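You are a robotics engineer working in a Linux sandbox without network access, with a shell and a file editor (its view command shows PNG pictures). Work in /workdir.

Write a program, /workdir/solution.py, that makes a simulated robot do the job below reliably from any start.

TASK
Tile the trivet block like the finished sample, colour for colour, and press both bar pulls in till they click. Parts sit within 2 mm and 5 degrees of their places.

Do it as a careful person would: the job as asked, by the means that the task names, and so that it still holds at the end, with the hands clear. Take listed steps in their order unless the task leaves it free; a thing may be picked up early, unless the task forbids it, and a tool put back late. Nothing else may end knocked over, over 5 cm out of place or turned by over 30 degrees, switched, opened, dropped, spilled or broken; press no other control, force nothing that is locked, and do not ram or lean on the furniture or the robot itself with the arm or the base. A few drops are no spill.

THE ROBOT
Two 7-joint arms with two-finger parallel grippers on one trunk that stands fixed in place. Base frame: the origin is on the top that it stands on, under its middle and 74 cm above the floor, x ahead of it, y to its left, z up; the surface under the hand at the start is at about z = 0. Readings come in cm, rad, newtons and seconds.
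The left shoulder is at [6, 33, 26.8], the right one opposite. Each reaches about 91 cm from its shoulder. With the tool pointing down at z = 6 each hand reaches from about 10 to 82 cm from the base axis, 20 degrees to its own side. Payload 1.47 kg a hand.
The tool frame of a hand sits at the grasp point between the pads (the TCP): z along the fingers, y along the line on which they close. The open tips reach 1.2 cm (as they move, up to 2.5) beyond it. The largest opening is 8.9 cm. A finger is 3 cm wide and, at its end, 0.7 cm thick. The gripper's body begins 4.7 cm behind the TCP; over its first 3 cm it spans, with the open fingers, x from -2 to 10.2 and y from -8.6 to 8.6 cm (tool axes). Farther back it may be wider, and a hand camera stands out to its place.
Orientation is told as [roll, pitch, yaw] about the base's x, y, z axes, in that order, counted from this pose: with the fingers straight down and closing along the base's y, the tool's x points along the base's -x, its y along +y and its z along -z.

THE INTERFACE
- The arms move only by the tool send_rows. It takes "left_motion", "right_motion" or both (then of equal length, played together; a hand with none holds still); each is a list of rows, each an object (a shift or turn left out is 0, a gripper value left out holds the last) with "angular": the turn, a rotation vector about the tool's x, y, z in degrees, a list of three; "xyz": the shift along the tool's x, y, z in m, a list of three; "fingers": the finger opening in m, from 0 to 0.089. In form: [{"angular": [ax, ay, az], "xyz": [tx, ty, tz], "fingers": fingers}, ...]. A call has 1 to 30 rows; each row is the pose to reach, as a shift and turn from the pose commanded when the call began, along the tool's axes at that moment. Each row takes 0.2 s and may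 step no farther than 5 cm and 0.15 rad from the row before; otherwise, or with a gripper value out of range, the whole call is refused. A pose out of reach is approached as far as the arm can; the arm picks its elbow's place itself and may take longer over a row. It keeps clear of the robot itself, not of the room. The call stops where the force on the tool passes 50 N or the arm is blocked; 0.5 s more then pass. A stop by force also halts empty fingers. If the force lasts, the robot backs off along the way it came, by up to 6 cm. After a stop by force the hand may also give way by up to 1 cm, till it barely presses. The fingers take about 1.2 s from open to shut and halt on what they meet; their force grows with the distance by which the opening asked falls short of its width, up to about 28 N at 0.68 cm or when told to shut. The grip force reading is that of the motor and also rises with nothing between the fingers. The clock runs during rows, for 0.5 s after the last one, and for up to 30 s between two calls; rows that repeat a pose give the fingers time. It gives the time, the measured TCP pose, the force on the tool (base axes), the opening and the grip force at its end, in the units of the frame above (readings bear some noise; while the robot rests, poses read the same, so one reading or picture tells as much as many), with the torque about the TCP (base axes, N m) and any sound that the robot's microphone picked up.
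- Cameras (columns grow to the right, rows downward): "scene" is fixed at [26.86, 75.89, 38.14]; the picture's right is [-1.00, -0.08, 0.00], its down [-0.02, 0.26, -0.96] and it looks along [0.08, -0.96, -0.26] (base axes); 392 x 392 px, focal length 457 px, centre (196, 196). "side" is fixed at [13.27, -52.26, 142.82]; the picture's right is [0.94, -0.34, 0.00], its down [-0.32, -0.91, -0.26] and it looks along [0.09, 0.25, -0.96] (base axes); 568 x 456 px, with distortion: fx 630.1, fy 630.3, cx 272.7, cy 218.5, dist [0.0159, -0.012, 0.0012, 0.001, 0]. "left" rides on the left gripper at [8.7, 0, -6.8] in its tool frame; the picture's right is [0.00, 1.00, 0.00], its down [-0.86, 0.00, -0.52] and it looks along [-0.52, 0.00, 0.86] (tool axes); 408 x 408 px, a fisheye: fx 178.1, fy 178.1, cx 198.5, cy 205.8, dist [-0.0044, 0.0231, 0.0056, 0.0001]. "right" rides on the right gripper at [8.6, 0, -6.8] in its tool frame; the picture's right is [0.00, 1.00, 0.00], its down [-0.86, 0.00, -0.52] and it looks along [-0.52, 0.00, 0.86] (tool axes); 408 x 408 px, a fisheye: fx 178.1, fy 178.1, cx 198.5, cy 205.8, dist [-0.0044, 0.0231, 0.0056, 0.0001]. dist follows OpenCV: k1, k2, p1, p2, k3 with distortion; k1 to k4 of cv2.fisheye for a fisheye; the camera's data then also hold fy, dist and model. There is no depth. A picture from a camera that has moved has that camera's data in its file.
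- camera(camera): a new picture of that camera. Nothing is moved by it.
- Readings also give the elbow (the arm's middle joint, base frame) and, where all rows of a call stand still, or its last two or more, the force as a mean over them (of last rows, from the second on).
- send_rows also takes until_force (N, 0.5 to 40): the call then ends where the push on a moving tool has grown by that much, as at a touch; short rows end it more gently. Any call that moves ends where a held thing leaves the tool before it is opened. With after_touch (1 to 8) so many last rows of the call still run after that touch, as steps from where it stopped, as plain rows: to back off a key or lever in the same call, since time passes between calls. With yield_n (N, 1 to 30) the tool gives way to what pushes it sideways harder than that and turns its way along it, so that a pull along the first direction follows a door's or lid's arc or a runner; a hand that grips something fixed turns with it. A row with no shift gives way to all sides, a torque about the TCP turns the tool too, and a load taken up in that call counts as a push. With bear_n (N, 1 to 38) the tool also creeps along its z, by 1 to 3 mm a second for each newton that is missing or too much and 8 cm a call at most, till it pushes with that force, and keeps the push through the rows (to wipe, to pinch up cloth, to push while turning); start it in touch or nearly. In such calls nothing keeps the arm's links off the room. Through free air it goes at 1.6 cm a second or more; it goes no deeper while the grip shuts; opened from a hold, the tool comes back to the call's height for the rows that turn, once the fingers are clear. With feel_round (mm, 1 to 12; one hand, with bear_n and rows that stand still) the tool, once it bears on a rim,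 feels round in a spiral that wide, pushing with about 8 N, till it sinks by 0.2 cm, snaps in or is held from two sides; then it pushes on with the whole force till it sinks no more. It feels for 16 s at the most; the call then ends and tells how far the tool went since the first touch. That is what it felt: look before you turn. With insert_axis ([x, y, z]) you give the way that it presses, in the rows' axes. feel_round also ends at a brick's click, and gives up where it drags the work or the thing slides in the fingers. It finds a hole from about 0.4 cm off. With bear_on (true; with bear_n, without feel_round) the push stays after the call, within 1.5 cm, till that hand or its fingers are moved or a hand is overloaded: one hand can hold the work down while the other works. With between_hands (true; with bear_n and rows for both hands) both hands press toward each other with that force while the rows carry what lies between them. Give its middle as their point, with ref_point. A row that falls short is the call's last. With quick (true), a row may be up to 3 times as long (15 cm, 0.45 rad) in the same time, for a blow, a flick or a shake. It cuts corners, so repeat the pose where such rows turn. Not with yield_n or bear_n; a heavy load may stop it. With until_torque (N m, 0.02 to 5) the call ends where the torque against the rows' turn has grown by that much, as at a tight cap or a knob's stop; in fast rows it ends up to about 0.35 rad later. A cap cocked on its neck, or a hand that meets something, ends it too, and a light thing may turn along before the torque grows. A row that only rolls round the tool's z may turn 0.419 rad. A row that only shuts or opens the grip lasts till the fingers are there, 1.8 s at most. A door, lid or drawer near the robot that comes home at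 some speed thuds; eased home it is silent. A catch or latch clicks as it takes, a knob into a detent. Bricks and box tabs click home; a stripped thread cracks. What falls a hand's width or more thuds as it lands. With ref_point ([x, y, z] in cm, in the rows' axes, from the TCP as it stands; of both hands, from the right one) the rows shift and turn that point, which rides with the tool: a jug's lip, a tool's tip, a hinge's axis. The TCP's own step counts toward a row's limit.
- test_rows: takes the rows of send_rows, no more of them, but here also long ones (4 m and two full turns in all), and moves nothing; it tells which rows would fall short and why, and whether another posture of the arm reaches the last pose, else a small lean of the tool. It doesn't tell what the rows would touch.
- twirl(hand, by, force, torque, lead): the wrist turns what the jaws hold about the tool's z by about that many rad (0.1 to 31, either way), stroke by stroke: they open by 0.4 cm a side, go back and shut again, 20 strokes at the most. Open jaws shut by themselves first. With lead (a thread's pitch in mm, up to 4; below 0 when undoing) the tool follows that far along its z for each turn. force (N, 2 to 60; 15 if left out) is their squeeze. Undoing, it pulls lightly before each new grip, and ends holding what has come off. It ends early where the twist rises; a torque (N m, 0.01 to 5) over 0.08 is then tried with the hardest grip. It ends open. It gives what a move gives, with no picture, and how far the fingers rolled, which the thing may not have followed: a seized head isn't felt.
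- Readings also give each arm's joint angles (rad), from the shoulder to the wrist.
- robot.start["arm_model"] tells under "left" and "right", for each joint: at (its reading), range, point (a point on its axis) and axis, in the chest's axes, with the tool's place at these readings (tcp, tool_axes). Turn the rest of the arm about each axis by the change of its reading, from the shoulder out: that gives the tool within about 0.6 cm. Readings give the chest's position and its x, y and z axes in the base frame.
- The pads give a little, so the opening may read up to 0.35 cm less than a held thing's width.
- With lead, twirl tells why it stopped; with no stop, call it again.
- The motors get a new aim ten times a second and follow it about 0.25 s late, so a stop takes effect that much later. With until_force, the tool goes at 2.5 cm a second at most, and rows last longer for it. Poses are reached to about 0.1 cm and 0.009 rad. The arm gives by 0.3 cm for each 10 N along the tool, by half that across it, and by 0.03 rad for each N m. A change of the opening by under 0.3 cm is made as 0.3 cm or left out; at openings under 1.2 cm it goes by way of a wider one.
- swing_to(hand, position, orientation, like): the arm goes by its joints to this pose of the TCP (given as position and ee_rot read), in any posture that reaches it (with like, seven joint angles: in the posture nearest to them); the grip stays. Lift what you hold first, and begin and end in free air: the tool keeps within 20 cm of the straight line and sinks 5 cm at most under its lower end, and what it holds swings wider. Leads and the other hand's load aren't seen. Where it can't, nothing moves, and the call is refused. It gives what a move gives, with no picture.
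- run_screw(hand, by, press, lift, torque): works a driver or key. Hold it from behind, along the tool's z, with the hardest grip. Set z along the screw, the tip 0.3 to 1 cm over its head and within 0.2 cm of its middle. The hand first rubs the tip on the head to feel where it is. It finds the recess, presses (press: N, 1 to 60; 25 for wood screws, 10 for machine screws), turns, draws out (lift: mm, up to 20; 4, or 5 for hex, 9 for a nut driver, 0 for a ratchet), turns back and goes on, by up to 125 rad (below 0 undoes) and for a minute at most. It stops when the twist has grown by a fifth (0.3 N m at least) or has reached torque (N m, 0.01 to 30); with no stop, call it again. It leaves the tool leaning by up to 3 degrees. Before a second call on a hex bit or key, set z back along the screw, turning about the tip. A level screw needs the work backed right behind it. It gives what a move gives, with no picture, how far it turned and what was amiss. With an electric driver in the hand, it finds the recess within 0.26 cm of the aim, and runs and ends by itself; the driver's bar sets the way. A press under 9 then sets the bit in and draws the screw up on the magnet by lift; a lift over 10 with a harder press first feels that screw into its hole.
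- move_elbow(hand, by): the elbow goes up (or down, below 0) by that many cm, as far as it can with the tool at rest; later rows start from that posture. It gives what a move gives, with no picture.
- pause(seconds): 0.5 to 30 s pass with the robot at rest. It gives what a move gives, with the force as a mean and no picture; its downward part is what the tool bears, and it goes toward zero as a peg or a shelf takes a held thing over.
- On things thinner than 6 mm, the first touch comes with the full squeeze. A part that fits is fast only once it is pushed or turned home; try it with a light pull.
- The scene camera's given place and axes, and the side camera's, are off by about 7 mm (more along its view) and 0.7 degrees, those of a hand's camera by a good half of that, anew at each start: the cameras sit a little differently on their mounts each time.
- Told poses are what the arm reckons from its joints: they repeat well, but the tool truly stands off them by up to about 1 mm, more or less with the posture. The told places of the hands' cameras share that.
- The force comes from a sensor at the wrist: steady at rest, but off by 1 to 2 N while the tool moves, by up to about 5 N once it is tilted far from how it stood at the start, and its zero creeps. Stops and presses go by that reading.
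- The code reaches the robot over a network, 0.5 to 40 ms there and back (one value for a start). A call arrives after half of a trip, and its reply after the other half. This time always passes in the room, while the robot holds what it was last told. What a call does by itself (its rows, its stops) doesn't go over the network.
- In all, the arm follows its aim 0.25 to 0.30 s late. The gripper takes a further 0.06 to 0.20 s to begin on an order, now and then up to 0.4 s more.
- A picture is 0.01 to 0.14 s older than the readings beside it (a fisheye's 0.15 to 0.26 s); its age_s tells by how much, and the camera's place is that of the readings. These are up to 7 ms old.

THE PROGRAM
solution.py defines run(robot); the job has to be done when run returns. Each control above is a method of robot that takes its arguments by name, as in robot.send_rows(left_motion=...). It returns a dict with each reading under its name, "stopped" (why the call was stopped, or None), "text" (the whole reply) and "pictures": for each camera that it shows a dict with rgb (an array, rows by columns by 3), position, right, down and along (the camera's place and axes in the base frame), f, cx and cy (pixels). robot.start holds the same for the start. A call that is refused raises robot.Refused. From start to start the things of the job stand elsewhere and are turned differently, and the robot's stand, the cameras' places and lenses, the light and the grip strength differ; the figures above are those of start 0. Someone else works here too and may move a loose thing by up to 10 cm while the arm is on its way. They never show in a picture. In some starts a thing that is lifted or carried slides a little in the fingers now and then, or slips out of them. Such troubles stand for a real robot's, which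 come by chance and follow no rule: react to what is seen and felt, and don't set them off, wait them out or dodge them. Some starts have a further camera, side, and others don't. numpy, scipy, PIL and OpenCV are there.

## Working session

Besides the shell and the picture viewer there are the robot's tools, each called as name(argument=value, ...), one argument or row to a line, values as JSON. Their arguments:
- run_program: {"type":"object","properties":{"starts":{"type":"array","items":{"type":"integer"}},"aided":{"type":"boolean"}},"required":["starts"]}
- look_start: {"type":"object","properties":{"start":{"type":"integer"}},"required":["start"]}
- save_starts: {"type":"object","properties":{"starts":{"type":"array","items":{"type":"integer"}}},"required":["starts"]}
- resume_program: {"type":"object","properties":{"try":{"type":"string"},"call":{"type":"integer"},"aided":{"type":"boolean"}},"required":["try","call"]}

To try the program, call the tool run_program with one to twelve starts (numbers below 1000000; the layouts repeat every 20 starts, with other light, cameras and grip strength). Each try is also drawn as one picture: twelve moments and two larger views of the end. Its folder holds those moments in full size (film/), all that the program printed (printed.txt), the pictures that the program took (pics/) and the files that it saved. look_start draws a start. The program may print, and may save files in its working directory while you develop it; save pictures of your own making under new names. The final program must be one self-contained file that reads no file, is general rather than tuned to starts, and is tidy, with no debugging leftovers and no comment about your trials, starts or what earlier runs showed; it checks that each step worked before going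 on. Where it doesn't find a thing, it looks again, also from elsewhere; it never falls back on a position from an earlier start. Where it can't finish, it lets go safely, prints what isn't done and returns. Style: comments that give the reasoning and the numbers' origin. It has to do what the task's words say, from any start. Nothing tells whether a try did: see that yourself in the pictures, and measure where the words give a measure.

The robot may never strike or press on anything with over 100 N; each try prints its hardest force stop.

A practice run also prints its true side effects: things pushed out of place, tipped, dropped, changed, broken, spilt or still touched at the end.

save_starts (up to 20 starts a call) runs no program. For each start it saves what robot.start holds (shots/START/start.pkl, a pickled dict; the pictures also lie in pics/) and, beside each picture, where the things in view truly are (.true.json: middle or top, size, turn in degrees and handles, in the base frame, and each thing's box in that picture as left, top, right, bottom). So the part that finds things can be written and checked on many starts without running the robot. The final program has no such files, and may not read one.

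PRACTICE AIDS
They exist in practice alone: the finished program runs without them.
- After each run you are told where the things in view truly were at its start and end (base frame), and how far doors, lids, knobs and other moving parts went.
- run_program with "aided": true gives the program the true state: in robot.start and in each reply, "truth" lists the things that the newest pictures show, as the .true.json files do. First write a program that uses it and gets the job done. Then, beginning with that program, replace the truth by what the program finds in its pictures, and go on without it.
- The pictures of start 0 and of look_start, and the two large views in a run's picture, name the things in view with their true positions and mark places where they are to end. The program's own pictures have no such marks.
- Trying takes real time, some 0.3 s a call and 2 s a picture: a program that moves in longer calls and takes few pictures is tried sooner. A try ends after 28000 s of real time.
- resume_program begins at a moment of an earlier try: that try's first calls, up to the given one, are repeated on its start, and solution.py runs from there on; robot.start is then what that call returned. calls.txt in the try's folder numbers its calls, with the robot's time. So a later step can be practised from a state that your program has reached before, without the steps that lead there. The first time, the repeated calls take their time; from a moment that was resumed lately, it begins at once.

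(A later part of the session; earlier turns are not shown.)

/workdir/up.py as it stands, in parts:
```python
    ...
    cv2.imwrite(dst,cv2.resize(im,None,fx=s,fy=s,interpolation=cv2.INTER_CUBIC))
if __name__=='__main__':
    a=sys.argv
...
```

View /workdir/v/m0.png

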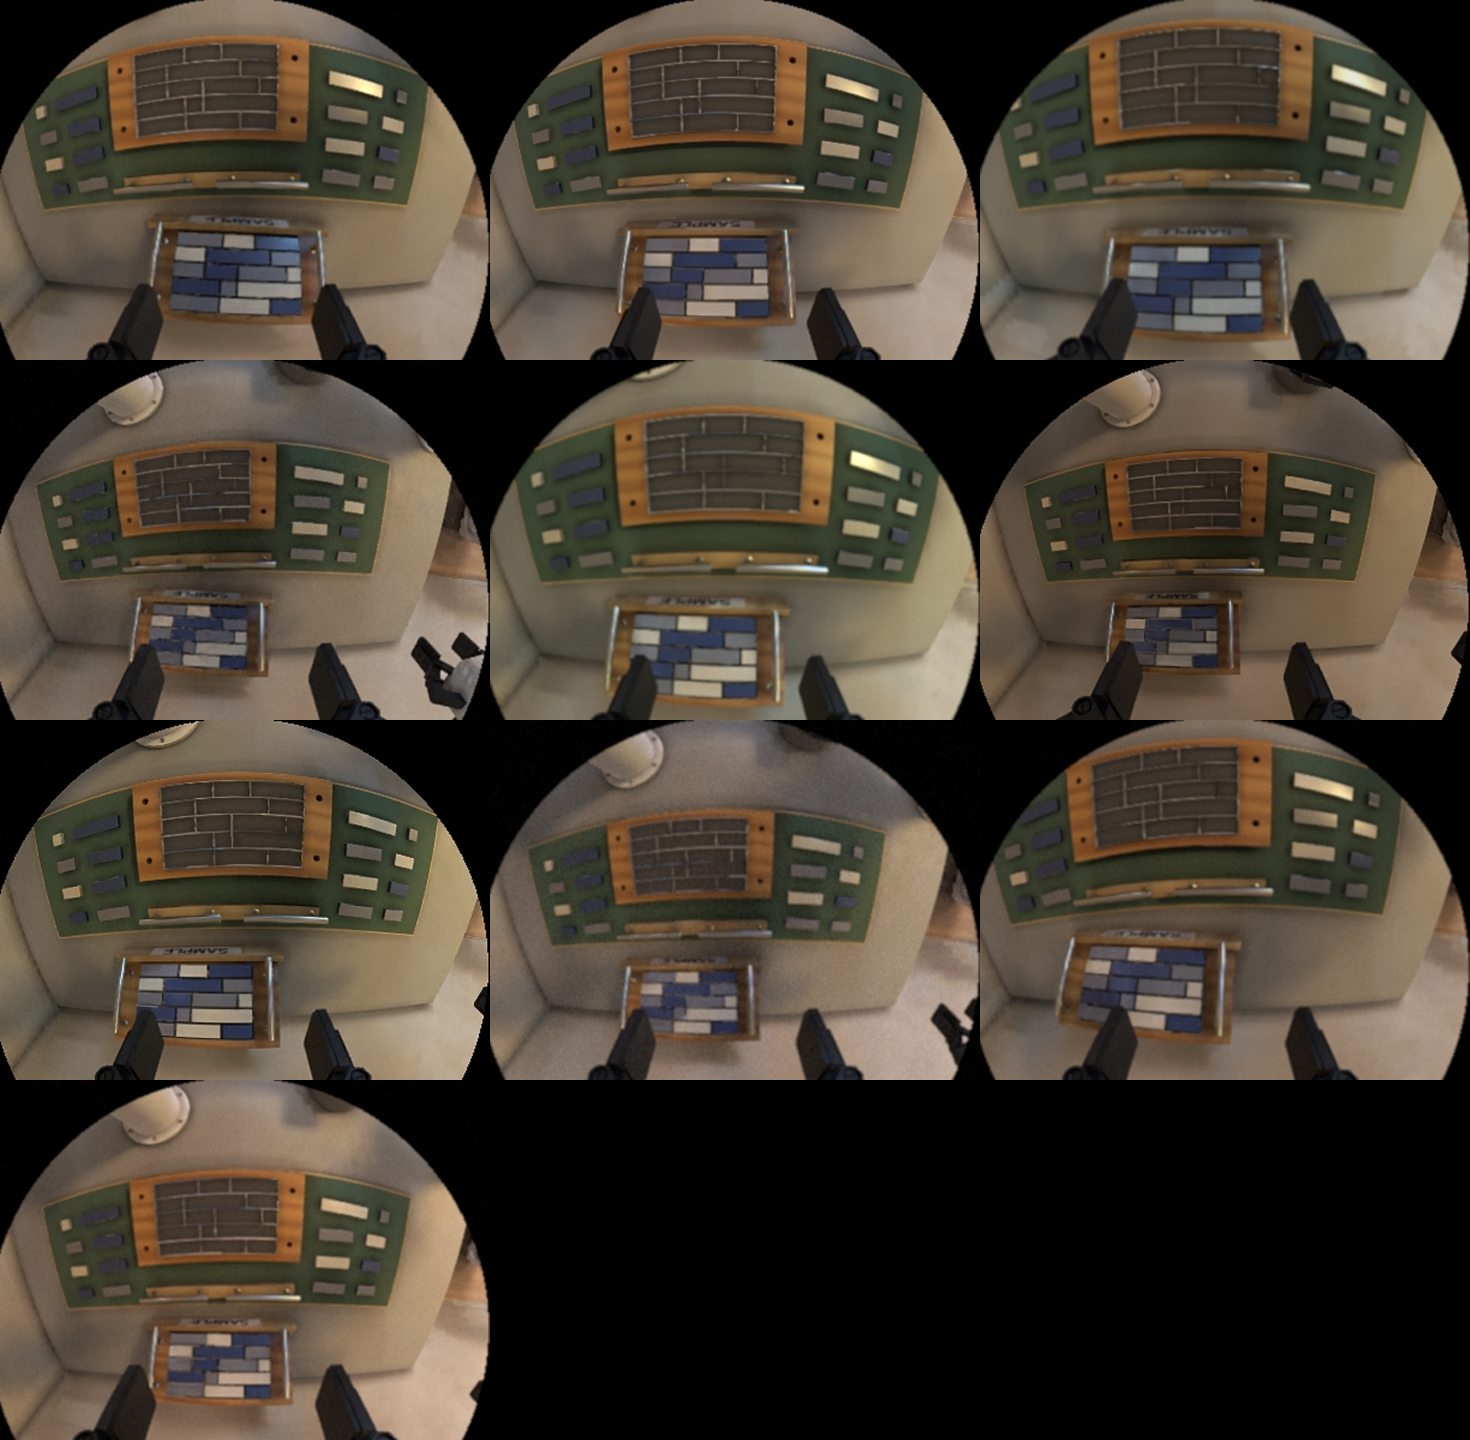

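View /workdir/v/m1.png

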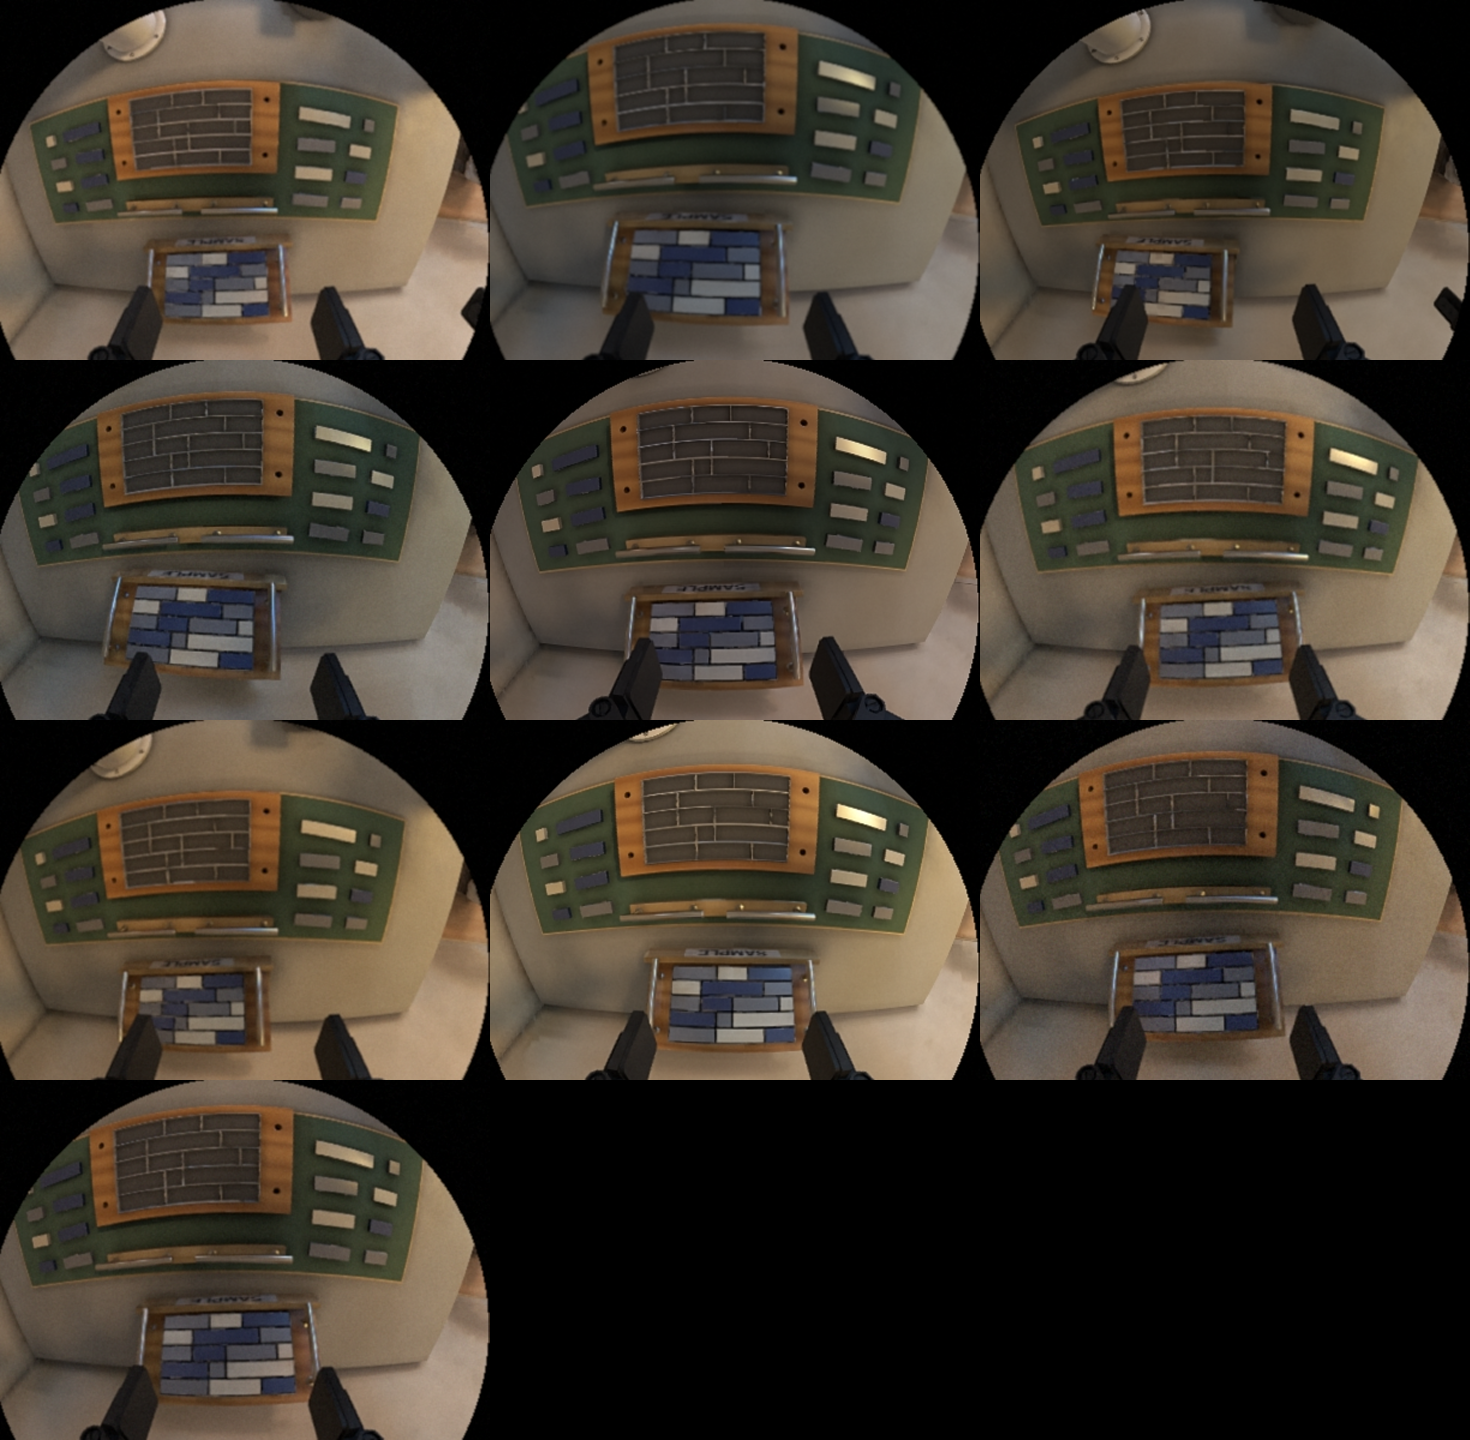

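```bash
cd /workdir; mkdir -p dev; cat > dev/base.py <<'E'
import math, pickle, time
import numpy as np, cv2
from scipy.spatial.transform import Rotation as Rot

DOWN = np.diag([-1.0, 1.0, -1.0])
def ori(yaw=0.0, pitch=0.0, roll=0.0):
    return Rot.from_euler('xyz', [roll, pitch, yaw], degrees=True).as_matrix() @ DOWN

LOG = []
class Arm:
    def __init__(s, robot, side):
        s.robot, s.side = robot, side
        s.read(robot.start); s.cp, s.cR = s.p.copy(), s.R.copy()
    def read(s, r):
        s.r = r
        s.p = np.array(r[s.side+'_position'], float)
        s.R = Rot.from_euler('xyz', r[s.side+'_ee_rot']).as_matrix() @ DOWN
        s.f = np.array(r[s.side+'_force'], float)
        s.opening = r[s.side+'_opening']
    def send(s, poses, **kw):
        rows = []
        for p, R, g in poses:
            row = {'xyz': (s.cR.T @ (p - s.cp) / 100).tolist(), 'angular': Rot.from_matrix(s.cR.T @ R).as_rotvec(degrees=True).tolist()}
            if g is not None: row['fingers'] = g / 100
            rows.append(row)
        r = s.robot.send_rows(**{s.side+'_motion': rows}, **kw)
        s.read(r)
        if r['stopped'] or kw.get('bear_n') or kw.get('yield_n'):
            s.cp, s.cR = s.p.copy(), s.R.copy()
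        else:
            s.cp, s.cR = np.array(poses[-1][0], float), poses[-1][1]
        return r
    def go(s, p=None, R=None, g=None, step=4.0, hold=0, **kw):
        p = s.cp.copy() if p is None else np.array(p, float)
        R = s.cR if R is None else R
        rv = Rot.from_matrix(s.cR.T @ R).as_rotvec()
        n = max(1, math.ceil(np.linalg.norm(p - s.cp) / step), math.ceil(np.linalg.norm(rv) / 0.14))
        poses = [(s.cp + (p - s.cp) * k / n, s.cR @ Rot.from_rotvec(rv * k / n).as_matrix(), g) for k in range(1, n + 1)]
        poses += [poses[-1]] * hold
        while poses:
            r = s.send(poses[:30], **kw); poses = poses[30:]
            if r['stopped']: break
        return r
    def say(s, tag=''):
        e = Rot.from_matrix(s.cR.T @ s.R).as_rotvec(degrees=True)
        print(tag, 't', s.r['t'], 'p', s.p, 'err', np.round(s.p - s.cp, 2), np.round(e, 2), 'f', s.f, 'op', s.opening, 'gf', s.r[s.side+'_grip_force'], 'stop', s.r['stopped'], 'q', s.r[s.side+'_joint angles'])
    def snap(s, tag='', cam=None):
        r = s.robot.camera(camera=cam or s.side)
        pic = dict(r['pictures'][cam or s.side]); pic['tag'] = tag; pic['p'] = s.p.copy(); pic['R'] = s.R.copy(); pic['opening'] = s.opening; pic['cam'] = cam or s.side
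        pic['reply'] = {k: v for k, v in r.items() if k != 'pictures'}
        LOG.append(pic)
        return pic
def dump():
    pickle.dump(LOG, open('log.pkl', 'wb'))
E
cat > dev/e1.py <<'E'
def run(robot):
    a = Arm(robot, 'right')
    r = a.go([36, -22, 22], ori(), hold=2); print(r['text']); print(r.keys()); a.say(); p=a.snap('over'); print(p['reply'])
    for p, R in [([32,-22,12], ori()), ([30,-22,7.5], ori()), ([36,-28,7.5], ori()), ([36,-28,12], ori()),
                 ([27.5,-22,12], ori(90)), ([27.5,-10,8], ori(90)), ([27.5,-22,12], ori(90)), ([27.5,-22,12], ori(0)), ([27.5,-22,12], ori(-90)), ([27.5,-34,8], ori(-90)),
                 ([27.5,-22,12], ori(0)),
                 ([40,-30,10], ori(0)), ([40,-14,10], ori(0)), ([38,-22,8], ori(0,-25)), ([40,-22,16], ori(0,-15)), ([46,-22,22], ori(0,-15)), ([40,-22,20], ori(0,0)),
                 ([38,-48,16], ori(0,0)), ([38,4,16], ori(0,0)),([38,-22,20], ori(0,0))]:
        a.go(p, R, hold=2); a.say(); a.snap()
    dump()
E
cat dev/base.py dev/e1.py > solution.py
```

```text
(no output)
```

run_program(
  starts=[0],
  aided=true,
)

```text
start 0: the program ran to its end; ended at 45 s after 42 calls; force stops 0; side effects: none; picture: runs/002_start0/film.png
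truly, at the start (base frame, cm): trivet block middle [27.5, -22.0, 2.6], turned -90.0 degrees; long tile middle [24.5, -46.0, 1.4], turned -89.0 degrees; square tile middle [24.5, -55.4, 1.4], turned -90.0 degrees; long tile middle [24.5, 2.0, 1.4], turned -92.0 degrees; square tile middle [24.5, 11.4, 1.4], turned -90.0 degrees; medium tile middle [30.0, -44.7, 1.4], turned -92.0 degrees; short tile middle [30.0, -54.1, 1.4], turned -91.0 degrees; medium tile middle [30.0, 0.7, 1.4], turned -88.0 degrees; short tile middle [30.0, 10.1, 1.4], turned -90.0 degrees; medium tile middle [35.5, -44.7, 1.4], turned -88.0 degrees; short tile middle [35.5, -54.1, 1.4], turned -92.0 degrees; medium tile middle [35.5, 0.7, 1.4], turned -89.0 degrees; short tile middle [35.5, 10.1, 1.4], turned -91.0 degrees; medium tile middle [41.0, -44.7, 1.4], turned -88.0 degrees; short tile middle [41.0, -54.1, 1.4], turned -91.0 degrees; medium tile middle [41.0, 0.7, 1.4], turned -92.0 degrees
truly, at the end (base frame, cm): trivet block middle [27.5, -22.0, 2.6], turned -90.0 degrees; long tile middle [24.5, -46.0, 1.4], turned -89.0 degrees; square tile middle [24.5, -55.4, 1.4], turned -90.0 degrees; long tile middle [24.5, 2.0, 1.4], turned -92.0 degrees; square tile middle [24.5, 11.4, 1.4], turned -90.0 degrees; medium tile middle [30.0, -44.7, 1.4], turned -92.0 degrees; short tile middle [30.0, -54.1, 1.4], turned -91.0 degrees; medium tile middle [30.0, 0.7, 1.4], turned -88.0 degrees; short tile middle [30.0, 10.1, 1.4], turned -90.0 degrees; medium tile middle [35.5, -44.7, 1.4], turned -88.0 degrees; short tile middle [35.5, -54.1, 1.4], turned -92.0 degrees; medium tile middle [35.5, 0.7, 1.4], turned -89.0 degrees; short tile middle [35.5, 10.1, 1.4], turned -91.0 degrees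; medium tile middle [41.0, -44.7, 1.4], turned -88.0 degrees; short tile middle [41.0, -54.1, 1.4], turned -91.0 degrees; medium tile middle [41.0, 0.7, 1.4], turned -92.0 degrees
[2.285, -1.702, -1.347, 2.608, -1.442, 1.801, -2.857]
 t 14.2 p [ 27.95 -22.32  12.03] err [ 0.45 -0.32  0.03] [-0.13  0.34  5.89] f [-0.1  0.2 -0.1] op 8.88 gf 0.0 stop None q [1.92, -2.016, -1.103, 2.793, -1.285, 2.15, -3.06]
 t 17.6 p [ 27.93 -22.27  12.03] err [ 0.43 -0.27  0.03] [0.28 0.13 5.9 ] f [ 0.   0.1 -0.2] op 8.88 gf 0.1 stop None q [1.674, -1.539, -1.124, 2.829, -1.134, 1.679, -1.646]
 t 21.0 p [ 27.94 -22.28  12.04] err [ 0.44 -0.28  0.04] [-0.09 -0.41  5.8 ] f [0.2 0.2 0.1] op 8.88 gf 0.1 stop None q [1.532, -1.285, -1.068, 2.855, -1.016, 1.436, -0.188]
 t 22.8 p [ 26.68 -34.26   8.07] err [-0.82 -0.26  0.07] [-0.04 -0.29  5.8 ] f [ 0.1  0.1 -0.1] op 8.88 gf 0.2 stop None q [0.934, -1.534, -1.213, 3.009, -1.215, 1.585, -0.658]
 t 26.2 p [ 27.99 -22.33  12.04] err [ 0.49 -0.33  0.04] [ 0.29 -0.1   5.73] f [ 0.1 -0.1 -0.2] op 8.88 gf 0.1 stop None q [1.662, -1.52, -1.121, 2.833, -1.127, 1.66, -1.66]
 t 28.0 p [ 39.56 -31.6   10.07] err [-0.44 -1.6   0.07] [ 0.29 -0.1   5.84] f [-0.3  0.1 -0.3] op 8.88 gf 0.0 stop None q [1.566, -1.548, -1.311, 2.56, -1.342, 1.698, -2.039]
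 t 29.8 p [ 41.18 -15.56  10.04] err [ 1.18 -1.56  0.04] [ 0.29 -0.1   5.73] f [ 0.   0.  -0.1] op 8.88 gf 0.0 stop None q [2.122, -1.433, -1.377, 2.374, -1.339, 1.609, -1.67]
 t 31.6 p [ 38.4  -23.38   8.09] err [ 0.4  -1.38  0.09] [2.66 0.03 5.35] f [-0.2 -0.2  0.1] op 8.88 gf 0.0 stop None q [1.614, -1.459, -1.396, 2.892, -1.81, 1.473, -1.637]
 t 33.2 p [ 40.35 -23.56  16.06] err [ 0.35 -1.56  0.06] [ 1.79 -0.11  5.59] f [-0.2 -0.3 -0.1] op 8.88 gf 0.0 stop None q [1.745, -1.445, -1.124, 2.634, -1.377, 1.625, -1.772]
 t 34.8 p [ 46.37 -24.09  22.1 ] err [ 0.37 -2.09  0.1 ] [ 1.79 -0.11  5.59] f [-0.3 -0.1  0. ] op 8.88 gf 0.2 stop None q [1.866, -1.358, -1.068, 2.367, -1.312, 1.677, -1.881]
 t 36.2 p [ 40.39 -23.53  20.06] err [ 0.39 -1.53  0.06] [ 0.41 -0.09  5.9 ] f [ 0.  -0.1 -0.1] op 8.88 gf 0.0 stop None q [1.878, -1.374, -1.086, 2.36, -1.084, 1.761, -1.848]
 t 38.6 p [ 35.77 -49.22  16.15] err [-2.23 -1.22  0.15] [ 0.41 -0.09  5.9 ] f [-0.3  0.   0. ] op 8.88 gf 0.1 stop None q [1.187, -1.726, -1.082, 2.463, -1.285, 1.997, -2.508]
 t 42.2 p [41.04  2.55 16.  ] err [ 3.04 -1.45  0.  ] [0.23 0.01 5.9 ] f [-0.4 -0.2 -0.1] op 8.88 gf 0.1 stop None q [2.733, -1.22, -1.424, 1.934, -1.19, 1.581, -1.487]
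 t 44.6 p [ 38.4  -23.31  20.08] err [ 0.4  -1.31  0.08] [0.11 0.06 5.9 ] f [-0.1  0.  -0.2] op 8.88 gf 0.0 stop None q [1.878, -1.438, -1.047, 2.41, -1.08, 1.808, -1.796]
```

```bash
cd /workdir; ls runs/002_start0 runs/002_start0/pics | head -70; head -c 5500 runs/002_start0/printed.txt | cut -c1-1200; head -20 runs/002_start0/calls.txt | cut -c1-300
```

```text
runs/002_start0:
calls.txt
film
film.png
log.pkl
pics
printed.txt
solution.py

runs/002_start0/pics:
000_left.json
000_left.png
000_right.json
000_right.png
000_scene.json
000_scene.png
000_side.json
000_side.png
002_right.json
002_right.png
004_right.json
004_right.png
006_right.json
006_right.png
009_right.json
009_right.png
011_right.json
011_right.png
013_right.json
013_right.png
016_right.json
016_right.png
018_right.json
018_right.png
021_right.json
021_right.png
023_right.json
023_right.png
026_right.json
026_right.png
028_right.json
028_right.png
031_right.json
031_right.png
033_right.json
033_right.png
035_right.json
035_right.png
038_right.json
038_right.png
040_right.json
040_right.png
042_right.json
042_right.png
045_right.json
045_right.png
047_right.json
047_right.png
050_right.json
050_right.png
t: 1.6
left_position: [36.8, 13.35, 32.65]
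left_ee_rot: [0.0, 0.0, 0.0]
left_force: [-0.1, 0.0, 0.0]
left_mean force: [0.03, -0.03, -0.03]
left_moment: [0.0, -0.01, 0.0]
left_opening: 8.88
left_grip_force: 0.1
left_joint angles: [1.068, -0.426, -0.401, 2.136, -0.166, 1.403, -2.414]
left_elbow: [4.1, 40.81, 55.51]
right_position: [35.94, -21.95, 22.0]
right_ee_rot: [0.0, 0.0, 0.0]
right_force: [0.1, 0.0, 0.0]
right_mean force: [-0.43, -0.18, -0.5]
right_moment: [0.01, 0.01, 0.0]
right_opening: 8.88
right_grip_force: 0.1
right_joint angles: [1.234, -0.721, -0.745, 2.515, -0.492, 1.239, -2.34]
right_elbow: [3.91, -49.69, 51.41]
right joints allow a turn about the tool's z of: [6.283, -1.396]
chest position: [-0.01, 0.0, 26.8]
chest axes: [[1.0, 0.0, 0.0], [0.0, 1.0, 0.0], [0.0, 0.0, 1.0]]
dict_keys(['stopped', 'text', 't', 'left_position', 'left_ee_rot', 'left_force', 'left_mean force', 'left_moment', 'left_opening', 'left_grip_force', 'left_joint angles', 'left_elbow', 'right_position', 'right_ee_rot', 'right_force', 'right_mean force', 'right_moment', 'right_opening', 'right_grip_force', 'right_joint angles', 'right_elbow', "right joints allow a turn about the tool's z of", 'chest position', 'chest axes', 'truth', 'pictures'])
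 t 1.6 p [ 35.94 -21.95  22.  ] err [-0.06  0.05  0.  ] [0. 0. 0.] f [0.1 0.  0. ] op 8.88 gf 0.1 stop None q [1.234, -0.721, -0.745, 2.515, -0.492, 1.239, -2.34]
{'stopped': None, 'text': 'taken', 'taken': '', 'truth': [{'name': 'trivet block', 'centre': [27.5, -22.0, 2.6], 'size': [30.0, 16.0, 3.5], 'yaw': -90.0, 'tilt': 0, 'foot_top_z': [0.9, 4.4]}, {'name': 'long tile', 'centre': [24.5, -46.0, 1.4], 'size': [10.0, 2.2, 1.0], 'yaw': -89.0, 'tilt': 0, 'foot_top_z': [0.9, 1.9]}, {'name': 'square tile', 'centre': [24.5, -55.4, 1.4], 'size': [2.2, 2.2, 1.0], 'yaw': -90.0, 'tilt': 0, 'foot_top_z': [0.9, 1.9]}, {'name': 'long tile', 'centre': [24.5, 2.0, 1.4], 'size': [10.0, 2.2, 1.0], 'yaw': -92.0, 'tilt': 0, 'foot_top_z': [0.9, 1.9]}, {'name': 'square tile', 'centre': [24.5, 11.4, 1.4], 'size': [2.2, 2.2, 1.0], 'yaw': -90.0, 'tilt': 0, 'foot_top_z': [0.9, 1.9]}, {'name': 'medium tile', 'centre': [30.0, -44.7, 1.4], 'size': [7.4, 2.2, 1.0], 'yaw': -92.0, 'tilt': 0, 'foot_top_z': [0.9, 1.9]}, {'name': 'short tile', 'centre': [30.0, -54.1, 1.4], 'size': [4.8, 2.2, 1.0], 'yaw': -91.0, 'tilt': 0, 'foot_top_z': [0.9, 1.9]}, {'name': 'medium tile', 'centre': [30.0, 0.7, 1.4], 'size': [7.4, 2.2, 1.0], 'yaw': -88.0, 'tilt': 0, 'foot_top_z': [0.9, 1.9]}, {'name': 'short tile', 'centre': [30.0, 10.1, 1.4], 'size': [4.8, 2.2, 1.0], 'yaw': -90.0, 'tilt': 
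 t 3.2 p [ 31.95 -21.98  12.01] err [-0.05  0.02  0.01] [0. 0. 0.] f [-0.1  0.2 -0.2] op 8.88 gf 0.0 stop None q [1.19, -0.695, -0.834, 2.805, -0.623, 0.948, -2.258]
 t 4.6 p [ 29.91 -21.99   7.5 ] err [-0.09  0.01  0.  ] [0. 0. 0.] f [-0.2  0.   0.2] op 8.88 gf 0.0 stop None q [1.182, -0.602, -0.894, 2.913, -0.691, 0.764, -2.218]
 t 6.2 p [ 36.   -28.03   7.47] err [ 0.   -0.03 -0.03] [0. 0. 0.] f [ 0.2  0.  -0.2] op 8.88 gf 0.0 stop None q [1.183, -0.517, -1.122, 2.777, -0.717, 0.745, -2.454]
 t 7.6 p [ 35.91 -27.99  12.03] err [-0.09  0.01  0.03] [0. 0. 0.] f [-0.3  0.1 -0.2] op 8.88 gf 0.0 stop None q [1.101, -0.667, -0.965, 2.733, -0.674, 0.951, -2.454]
 t 10.6 p [ 27.94 -22.28  12.02] err [ 0.44 -0.28  0.02] [-0.13  0.22  5.72] f [ 0.2 -0.2 -0.2] op 8.88 gf 0.0 stop None q [1.92, -2.019, -1.105, 2.794, -1.286, 2.152, -3.063]
 t 12.4 p [ 29.15 -10.33   8.04] err [ 1.65 -0.33  0.04] [-0.13  0.34  5.89] f [ 0.   0.1 -0.1] op 8.88 gf 0.1 stop None q [2.285, -1.702, -1.347, 2.608, -1.442, 1.801, -2.857]
 t 14.2 p [ 27.95 -22.32  12.03] err [ 0.45 -0.32  0.03] [-0.13  0.34  5.89] f [-0.1  0.2 -0.1] op 8.88 gf 0.0 stop None q [1.92, -2.016, -1.103, 2.793, -1.285, 2.15, -3.06]
 t 17.6 p [ 27.93 -22.27  12.03] err [ 0.43 -0.27  0.03] [0.28 0.13 5.9 ] f [ 0.   0.1 -0.2] op 8.88 gf 0.1 stop None q [1.674, -1.539, -1.124, 2.829, -1.134, 1.679, -1.646]
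 t 21.0 p [ 27.94 -22.28  12.04] err [ 0.44 -0.28  0.04] [-0.09 -0.41  5.8 ] f [0.2 0.2 0.1] op 8.88 gf 0.1 stop None q [1.532, -1.285, -1.068, 2.855, -1.016, 1.436, -0.188]
 t 22.8 p [ 26.68 -34.26   8.07] err [-0.82 -0.26  0.07] [-0.04 -0.29  5.8 ] f [ 0.1  0.1 -0.1] op 8.88 gf 0.2 stop None q [0.934, -1.534, -1.213, 3.009, -1.215, 1.585, -0.658]
 t 26.2 p [ 27.99 -22.33  12.04] err [ 0.49 -0.33  0.04] [ 0.29 -0.1   5.73] f [ 0.1 -0.1 -0.2] op 8.88 gf 0.1 stop None q [1.662, -1.52, -1.121, 2.833, -1.127, 1.66, -1.66]
 t 28.0 p [ 39.56 -31.6   10.07] err [-0.44 -1.6   0.07] [
1 1.6 s send_rows
2 1.6 s camera
3 3.2 s send_rows
4 3.2 s camera
5 4.6 s send_rows
6 4.6 s camera
7 6.2 s send_rows
8 6.2 s camera
9 7.6 s send_rows
10 7.6 s camera
11 10.6 s send_rows
12 10.6 s camera
13 12.4 s send_rows
14 12.4 s camera
15 14.2 s send_rows
16 14.2 s camera
17 17.6 s send_rows
18 17.6 s camera
19 21.0 s send_rows
20 21.0 s camera
```

```bash
cd /workdir; cat > sheet.py <<'E'
import sys,cv2,numpy as np,pickle
def sheet(ims,dst,cols=2,s=2,labels=None):
    out=[]
    for i,im in enumerate(ims):
        im=cv2.resize(im,None,fx=s,fy=s,interpolation=cv2.INTER_CUBIC)
        if labels: cv2.putText(im,str(labels[i]),(4,18),0,0.55,(255,255,0),1,cv2.LINE_AA)
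        out.append(im)
    h=max(o.shape[0] for o in out); w=max(o.shape[1] for o in out)
    out=[np.pad(o,((0,h-o.shape[0]),(0,w-o.shape[1]),(0,0))) for o in out]
    while len(out)%cols: out.append(out[0]*0)
    cv2.imwrite(dst,np.vstack([np.hstack(out[j:j+cols]) for j in range(0,len(out),cols)])[...,::-1])
if __name__=='__main__':
    L=pickle.load(open(sys.argv[1],'rb')); idx=[int(x) for x in sys.argv[5:]]
    sheet([L[i]['rgb'][:330] for i in idx],sys.argv[2],int(sys.argv[3]),float(sys.argv[4]),[f"{i} {L[i].get('tag','')}" for i in idx])
E
python3 sheet.py runs/002_start0/log.pkl v/a.png 2 2 1 2 3 6; python3 sheet.py runs/002_start0/log.pkl v/b.png 2 2 12 13 14 15
```

```text
(no output)
```

View /workdir/v/a.png

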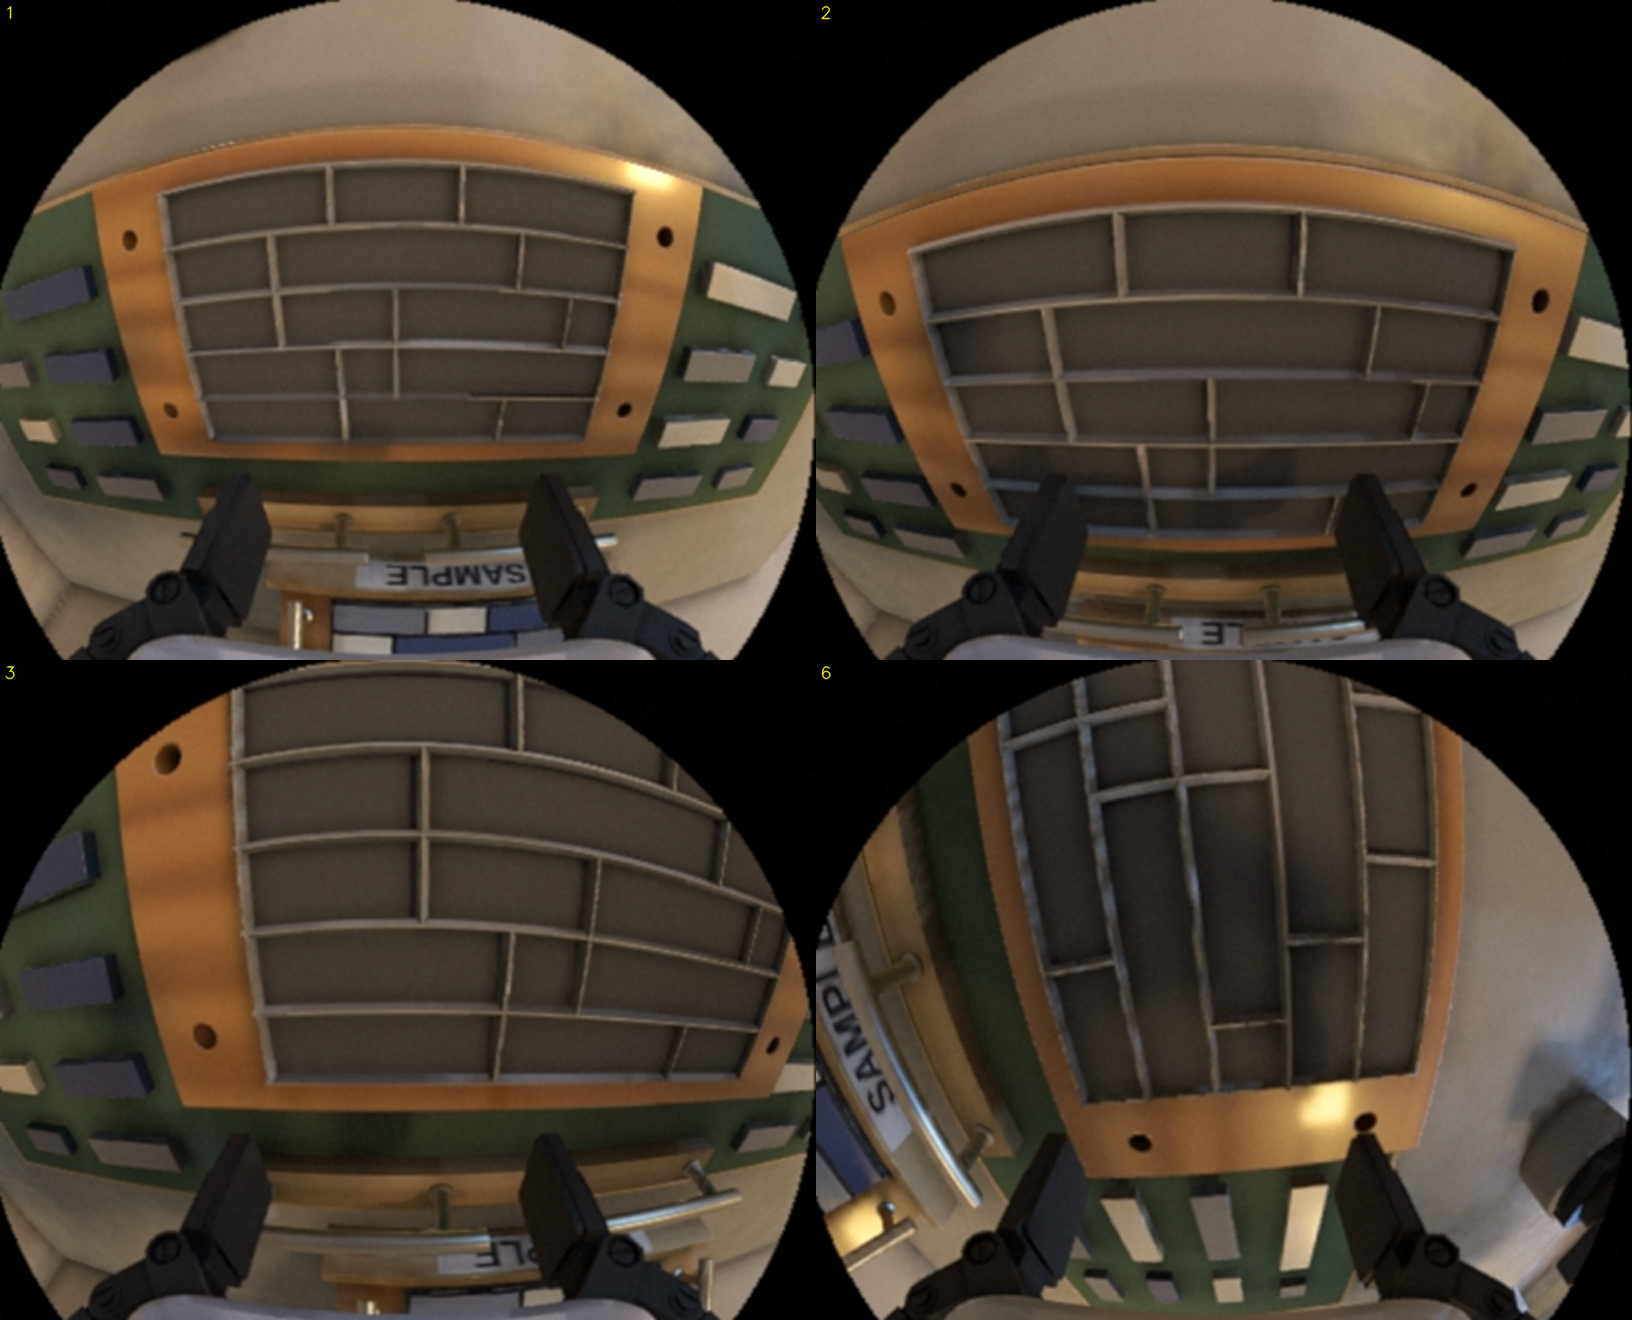

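View /workdir/v/b.png

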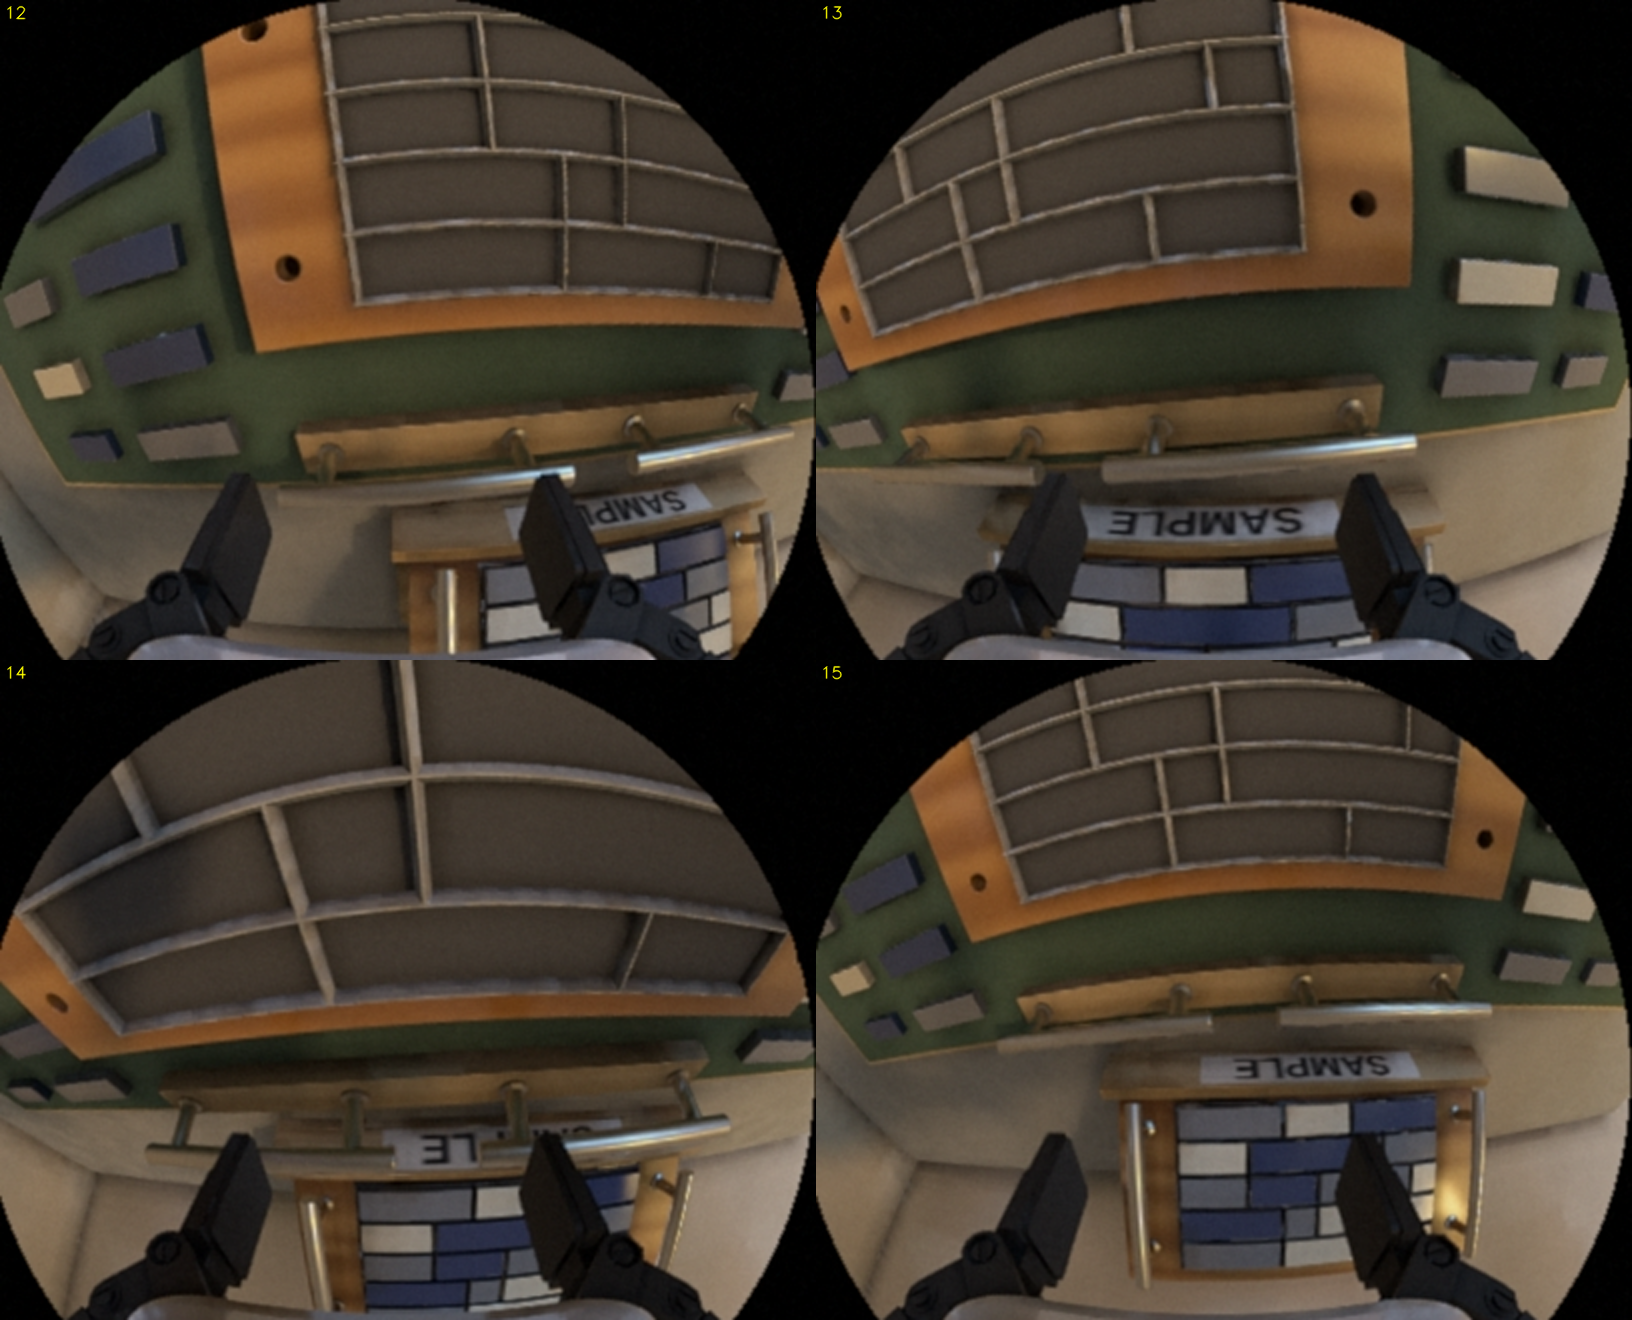

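```bash
cd /workdir; cat > dev/cam.py <<'E'
import numpy as np, cv2, pickle, math
from scipy.spatial.transform import Rotation as Rot
class View:
    def __init__(s, pic, cal=None):
        s.pic = pic; s.rgb = pic['rgb']
        s.R0 = np.stack([pic['right'], pic['down'], pic['along']], 1)
        u, _, vt = np.linalg.svd(s.R0); s.R0 = u @ vt
        s.c0 = np.array(pic['position'], float)
        s.set(np.zeros(6) if cal is None else cal)
    def set(s, cal):
        s.c = s.c0 + s.R0 @ cal[:3]; s.R = s.R0 @ Rot.from_rotvec(cal[3:6]).as_matrix()
        s.fs = 1 + (cal[6] if len(cal) > 6 else 0); s.dc = cal[7:9] if len(cal) > 7 else (0, 0)
        return s
    def project(s, P):
        q = (np.asarray(P, float) - s.c) @ s.R; p = s.pic
        if p.get('model') == 'fisheye':
            r = np.hypot(q[..., 0], q[..., 1]) + 1e-12; th = np.arctan2(r, q[..., 2]); t2 = th * th; k = p['dist']
            d = th * (1 + t2 * (k[0] + t2 * (k[1] + t2 * (k[2] + t2 * k[3])))) / r
            x, y = q[..., 0] * d, q[..., 1] * d
        else:
            x, y = q[..., 0] / q[..., 2], q[..., 1] / q[..., 2]
        return np.stack([p['f'] * s.fs * x + p['cx'] + s.dc[0], p.get('fy', p['f']) * s.fs * y + p['cy'] + s.dc[1]], -1)
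    def ray(s, uv):
        p = s.pic; uv = np.asarray(uv, float)
        x = (uv[..., 0] - p['cx'] - s.dc[0]) / p['f'] / s.fs; y = (uv[..., 1] - p['cy'] - s.dc[1]) / p.get('fy', p['f']) / s.fs
        d = np.hypot(x, y) + 1e-12; th = d.copy(); k = p['dist']
        for _ in range(12):
            t2 = th * th; th = d / (1 + t2 * (k[0] + t2 * (k[1] + t2 * (k[2] + t2 * k[3]))))
        return np.stack([x / d * np.sin(th), y / d * np.sin(th), np.cos(th)], -1) @ s.R.T
    def onz(s, uv, z):
        d = s.ray(uv); return s.c + d * ((z - s.c[2]) / d[..., 2])[..., None]
    def sample(s, P, img=None):
        uv = s.project(P).astype(np.float32)
        return cv2.remap(s.rgb if img is None else img, uv[..., 0], uv[..., 1], cv2.INTER_CUBIC)
    def top(s, x0, x1, y0, y1, z, res):
        X, Y = np.meshgrid(np.arange(x0, x1, res), np.arange(y0, y1, res), indexing='ij')
        return s.sample(np.stack([X, Y, X * 0 + z], -1))
E
cat > t1.py <<'E'
import sys; sys.path.insert(0,'dev')
from cam import *; from sheet import sheet
L=pickle.load(open('runs/002_start0/log.pkl','rb'))
sheet([View(L[i]).top(18,48,-39,-5,4.4,0.05) for i in (0,1,5,9)],'v/a.png',2,1)
for p in L: print(p['position'],p['p'],np.round(p['R'].T@(p['position']-p['p']),2), np.round(p['R'].T@p['along'],4), p['reply']['truth'][0]['centre'])
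E
python3 t1.py
```

```text
[ 27.28 -21.95  28.71] [ 35.94 -21.95  22.  ] [ 8.66  0.   -6.71] [-5.185e-01  5.000e-04  8.551e-01] [27.5, -22.0, 2.6]
[ 23.25 -21.98  18.73] [ 31.95 -21.98  12.01] [ 8.7   0.   -6.72] [-5.180e-01  5.000e-04  8.554e-01] [27.5, -22.0, 2.6]
[ 21.27 -21.96  14.22] [ 29.91 -21.99   7.5 ] [ 8.64  0.03 -6.72] [-5.182e-01  2.000e-04  8.553e-01] [27.5, -22.0, 2.6]
[ 27.34 -28.    14.21] [ 36.   -28.03   7.47] [ 8.66  0.03 -6.74] [-5.182e-01  5.000e-04  8.552e-01] [27.5, -22.0, 2.6]
[ 27.25 -27.97  18.74] [ 35.91 -27.99  12.03] [ 8.66  0.02 -6.71] [-5.183e-01  5.000e-04  8.552e-01] [27.5, -22.0, 2.6]
[ 27.08 -30.88  18.78] [ 27.94 -22.28  12.02] [ 8.67  0.01 -6.73] [-5.179e-01 -8.000e-04  8.554e-01] [27.5, -22.0, 2.6]
[ 28.26 -18.94  14.77] [ 29.15 -10.33   8.04] [ 8.7   0.02 -6.68] [-0.5183 -0.0009  0.8552] [27.5, -22.0, 2.6]
[ 27.07 -30.91  18.79] [ 27.95 -22.32  12.03] [ 8.68  0.01 -6.71] [-5.187e-01 -5.000e-04  8.549e-01] [27.5, -22.0, 2.6]
[ 19.34 -21.34  18.77] [ 27.93 -22.27  12.03] [ 8.65  0.01 -6.72] [-5.189e-01  6.000e-04  8.549e-01] [27.5, -22.0, 2.6]
[ 28.84 -13.63  18.72] [ 27.94 -22.28  12.04] [ 8.65  0.03 -6.74] [-0.516   0.0011  0.8565] [27.5, -22.0, 2.6]
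[ 27.57 -25.6   14.76] [ 26.68 -34.26   8.07] [ 8.67  0.02 -6.73] [-0.517   0.0018  0.8559] [27.5, -22.0, 2.6]
[ 19.37 -21.4   18.75] [ 27.99 -22.33  12.04] [ 8.66  0.03 -6.73] [-0.5178  0.0011  0.8554] [27.5, -22.0, 2.6]
[ 30.95 -30.65  16.78] [ 39.56 -31.6   10.07] [ 8.65  0.03 -6.73] [-0.5179  0.0021  0.8554] [27.5, -22.0, 2.6]
[ 32.55 -14.66  16.76] [ 41.18 -15.56  10.04] [ 8.66  0.   -6.74] [-0.518   0.0011  0.8554] [27.5, -22.0, 2.6]
[ 27.77 -22.27  10.5 ] [ 38.4  -23.38   8.09] [ 8.67 -0.01 -6.7 ] [-0.518   0.0016  0.8554] [27.5, -22.0, 2.6]
[ 30.29 -22.46  20.26] [ 40.35 -23.56  16.06] [ 8.67  0.05 -6.7 ] [-5.187e-01  7.000e-04  8.549e-01] [27.5, -22.0, 2.6]
[ 36.31 -23.03  26.33] [ 46.37 -24.09  22.1 ] [ 8.66  0.01 -6.72] [-5.187e-01  7.000e-04  8.550e-01] [27.5, -22.0, 2.6]
[ 31.79 -22.58  26.76] [ 40.39 -23.53  20.06] [ 8.64  0.01 -6.72] [-0.5183  0.0014  0.855 ] [27.5, -22.0, 2.6]
[ 27.11 -48.26  22.82] [ 35.77 -49.22  16.15] [ 8.7   0.02 -6.69] [-0.5188  0.0014  0.855 ] [27.5, -22.0, 2.6]
[32.44  3.49 22.7 ] [41.04  2.55 16.  ] [ 8.65  0.02 -6.7 ] [-0.5181  0.0015  0.8554] [27.5, -22.0, 2.6]
[ 29.77 -22.38  26.83] [ 38.4  -23.31  20.08] [ 8.69  0.02 -6.74] [-5.180e-01  3.000e-04  8.553e-01] [27.5, -22.0, 2.6]
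```

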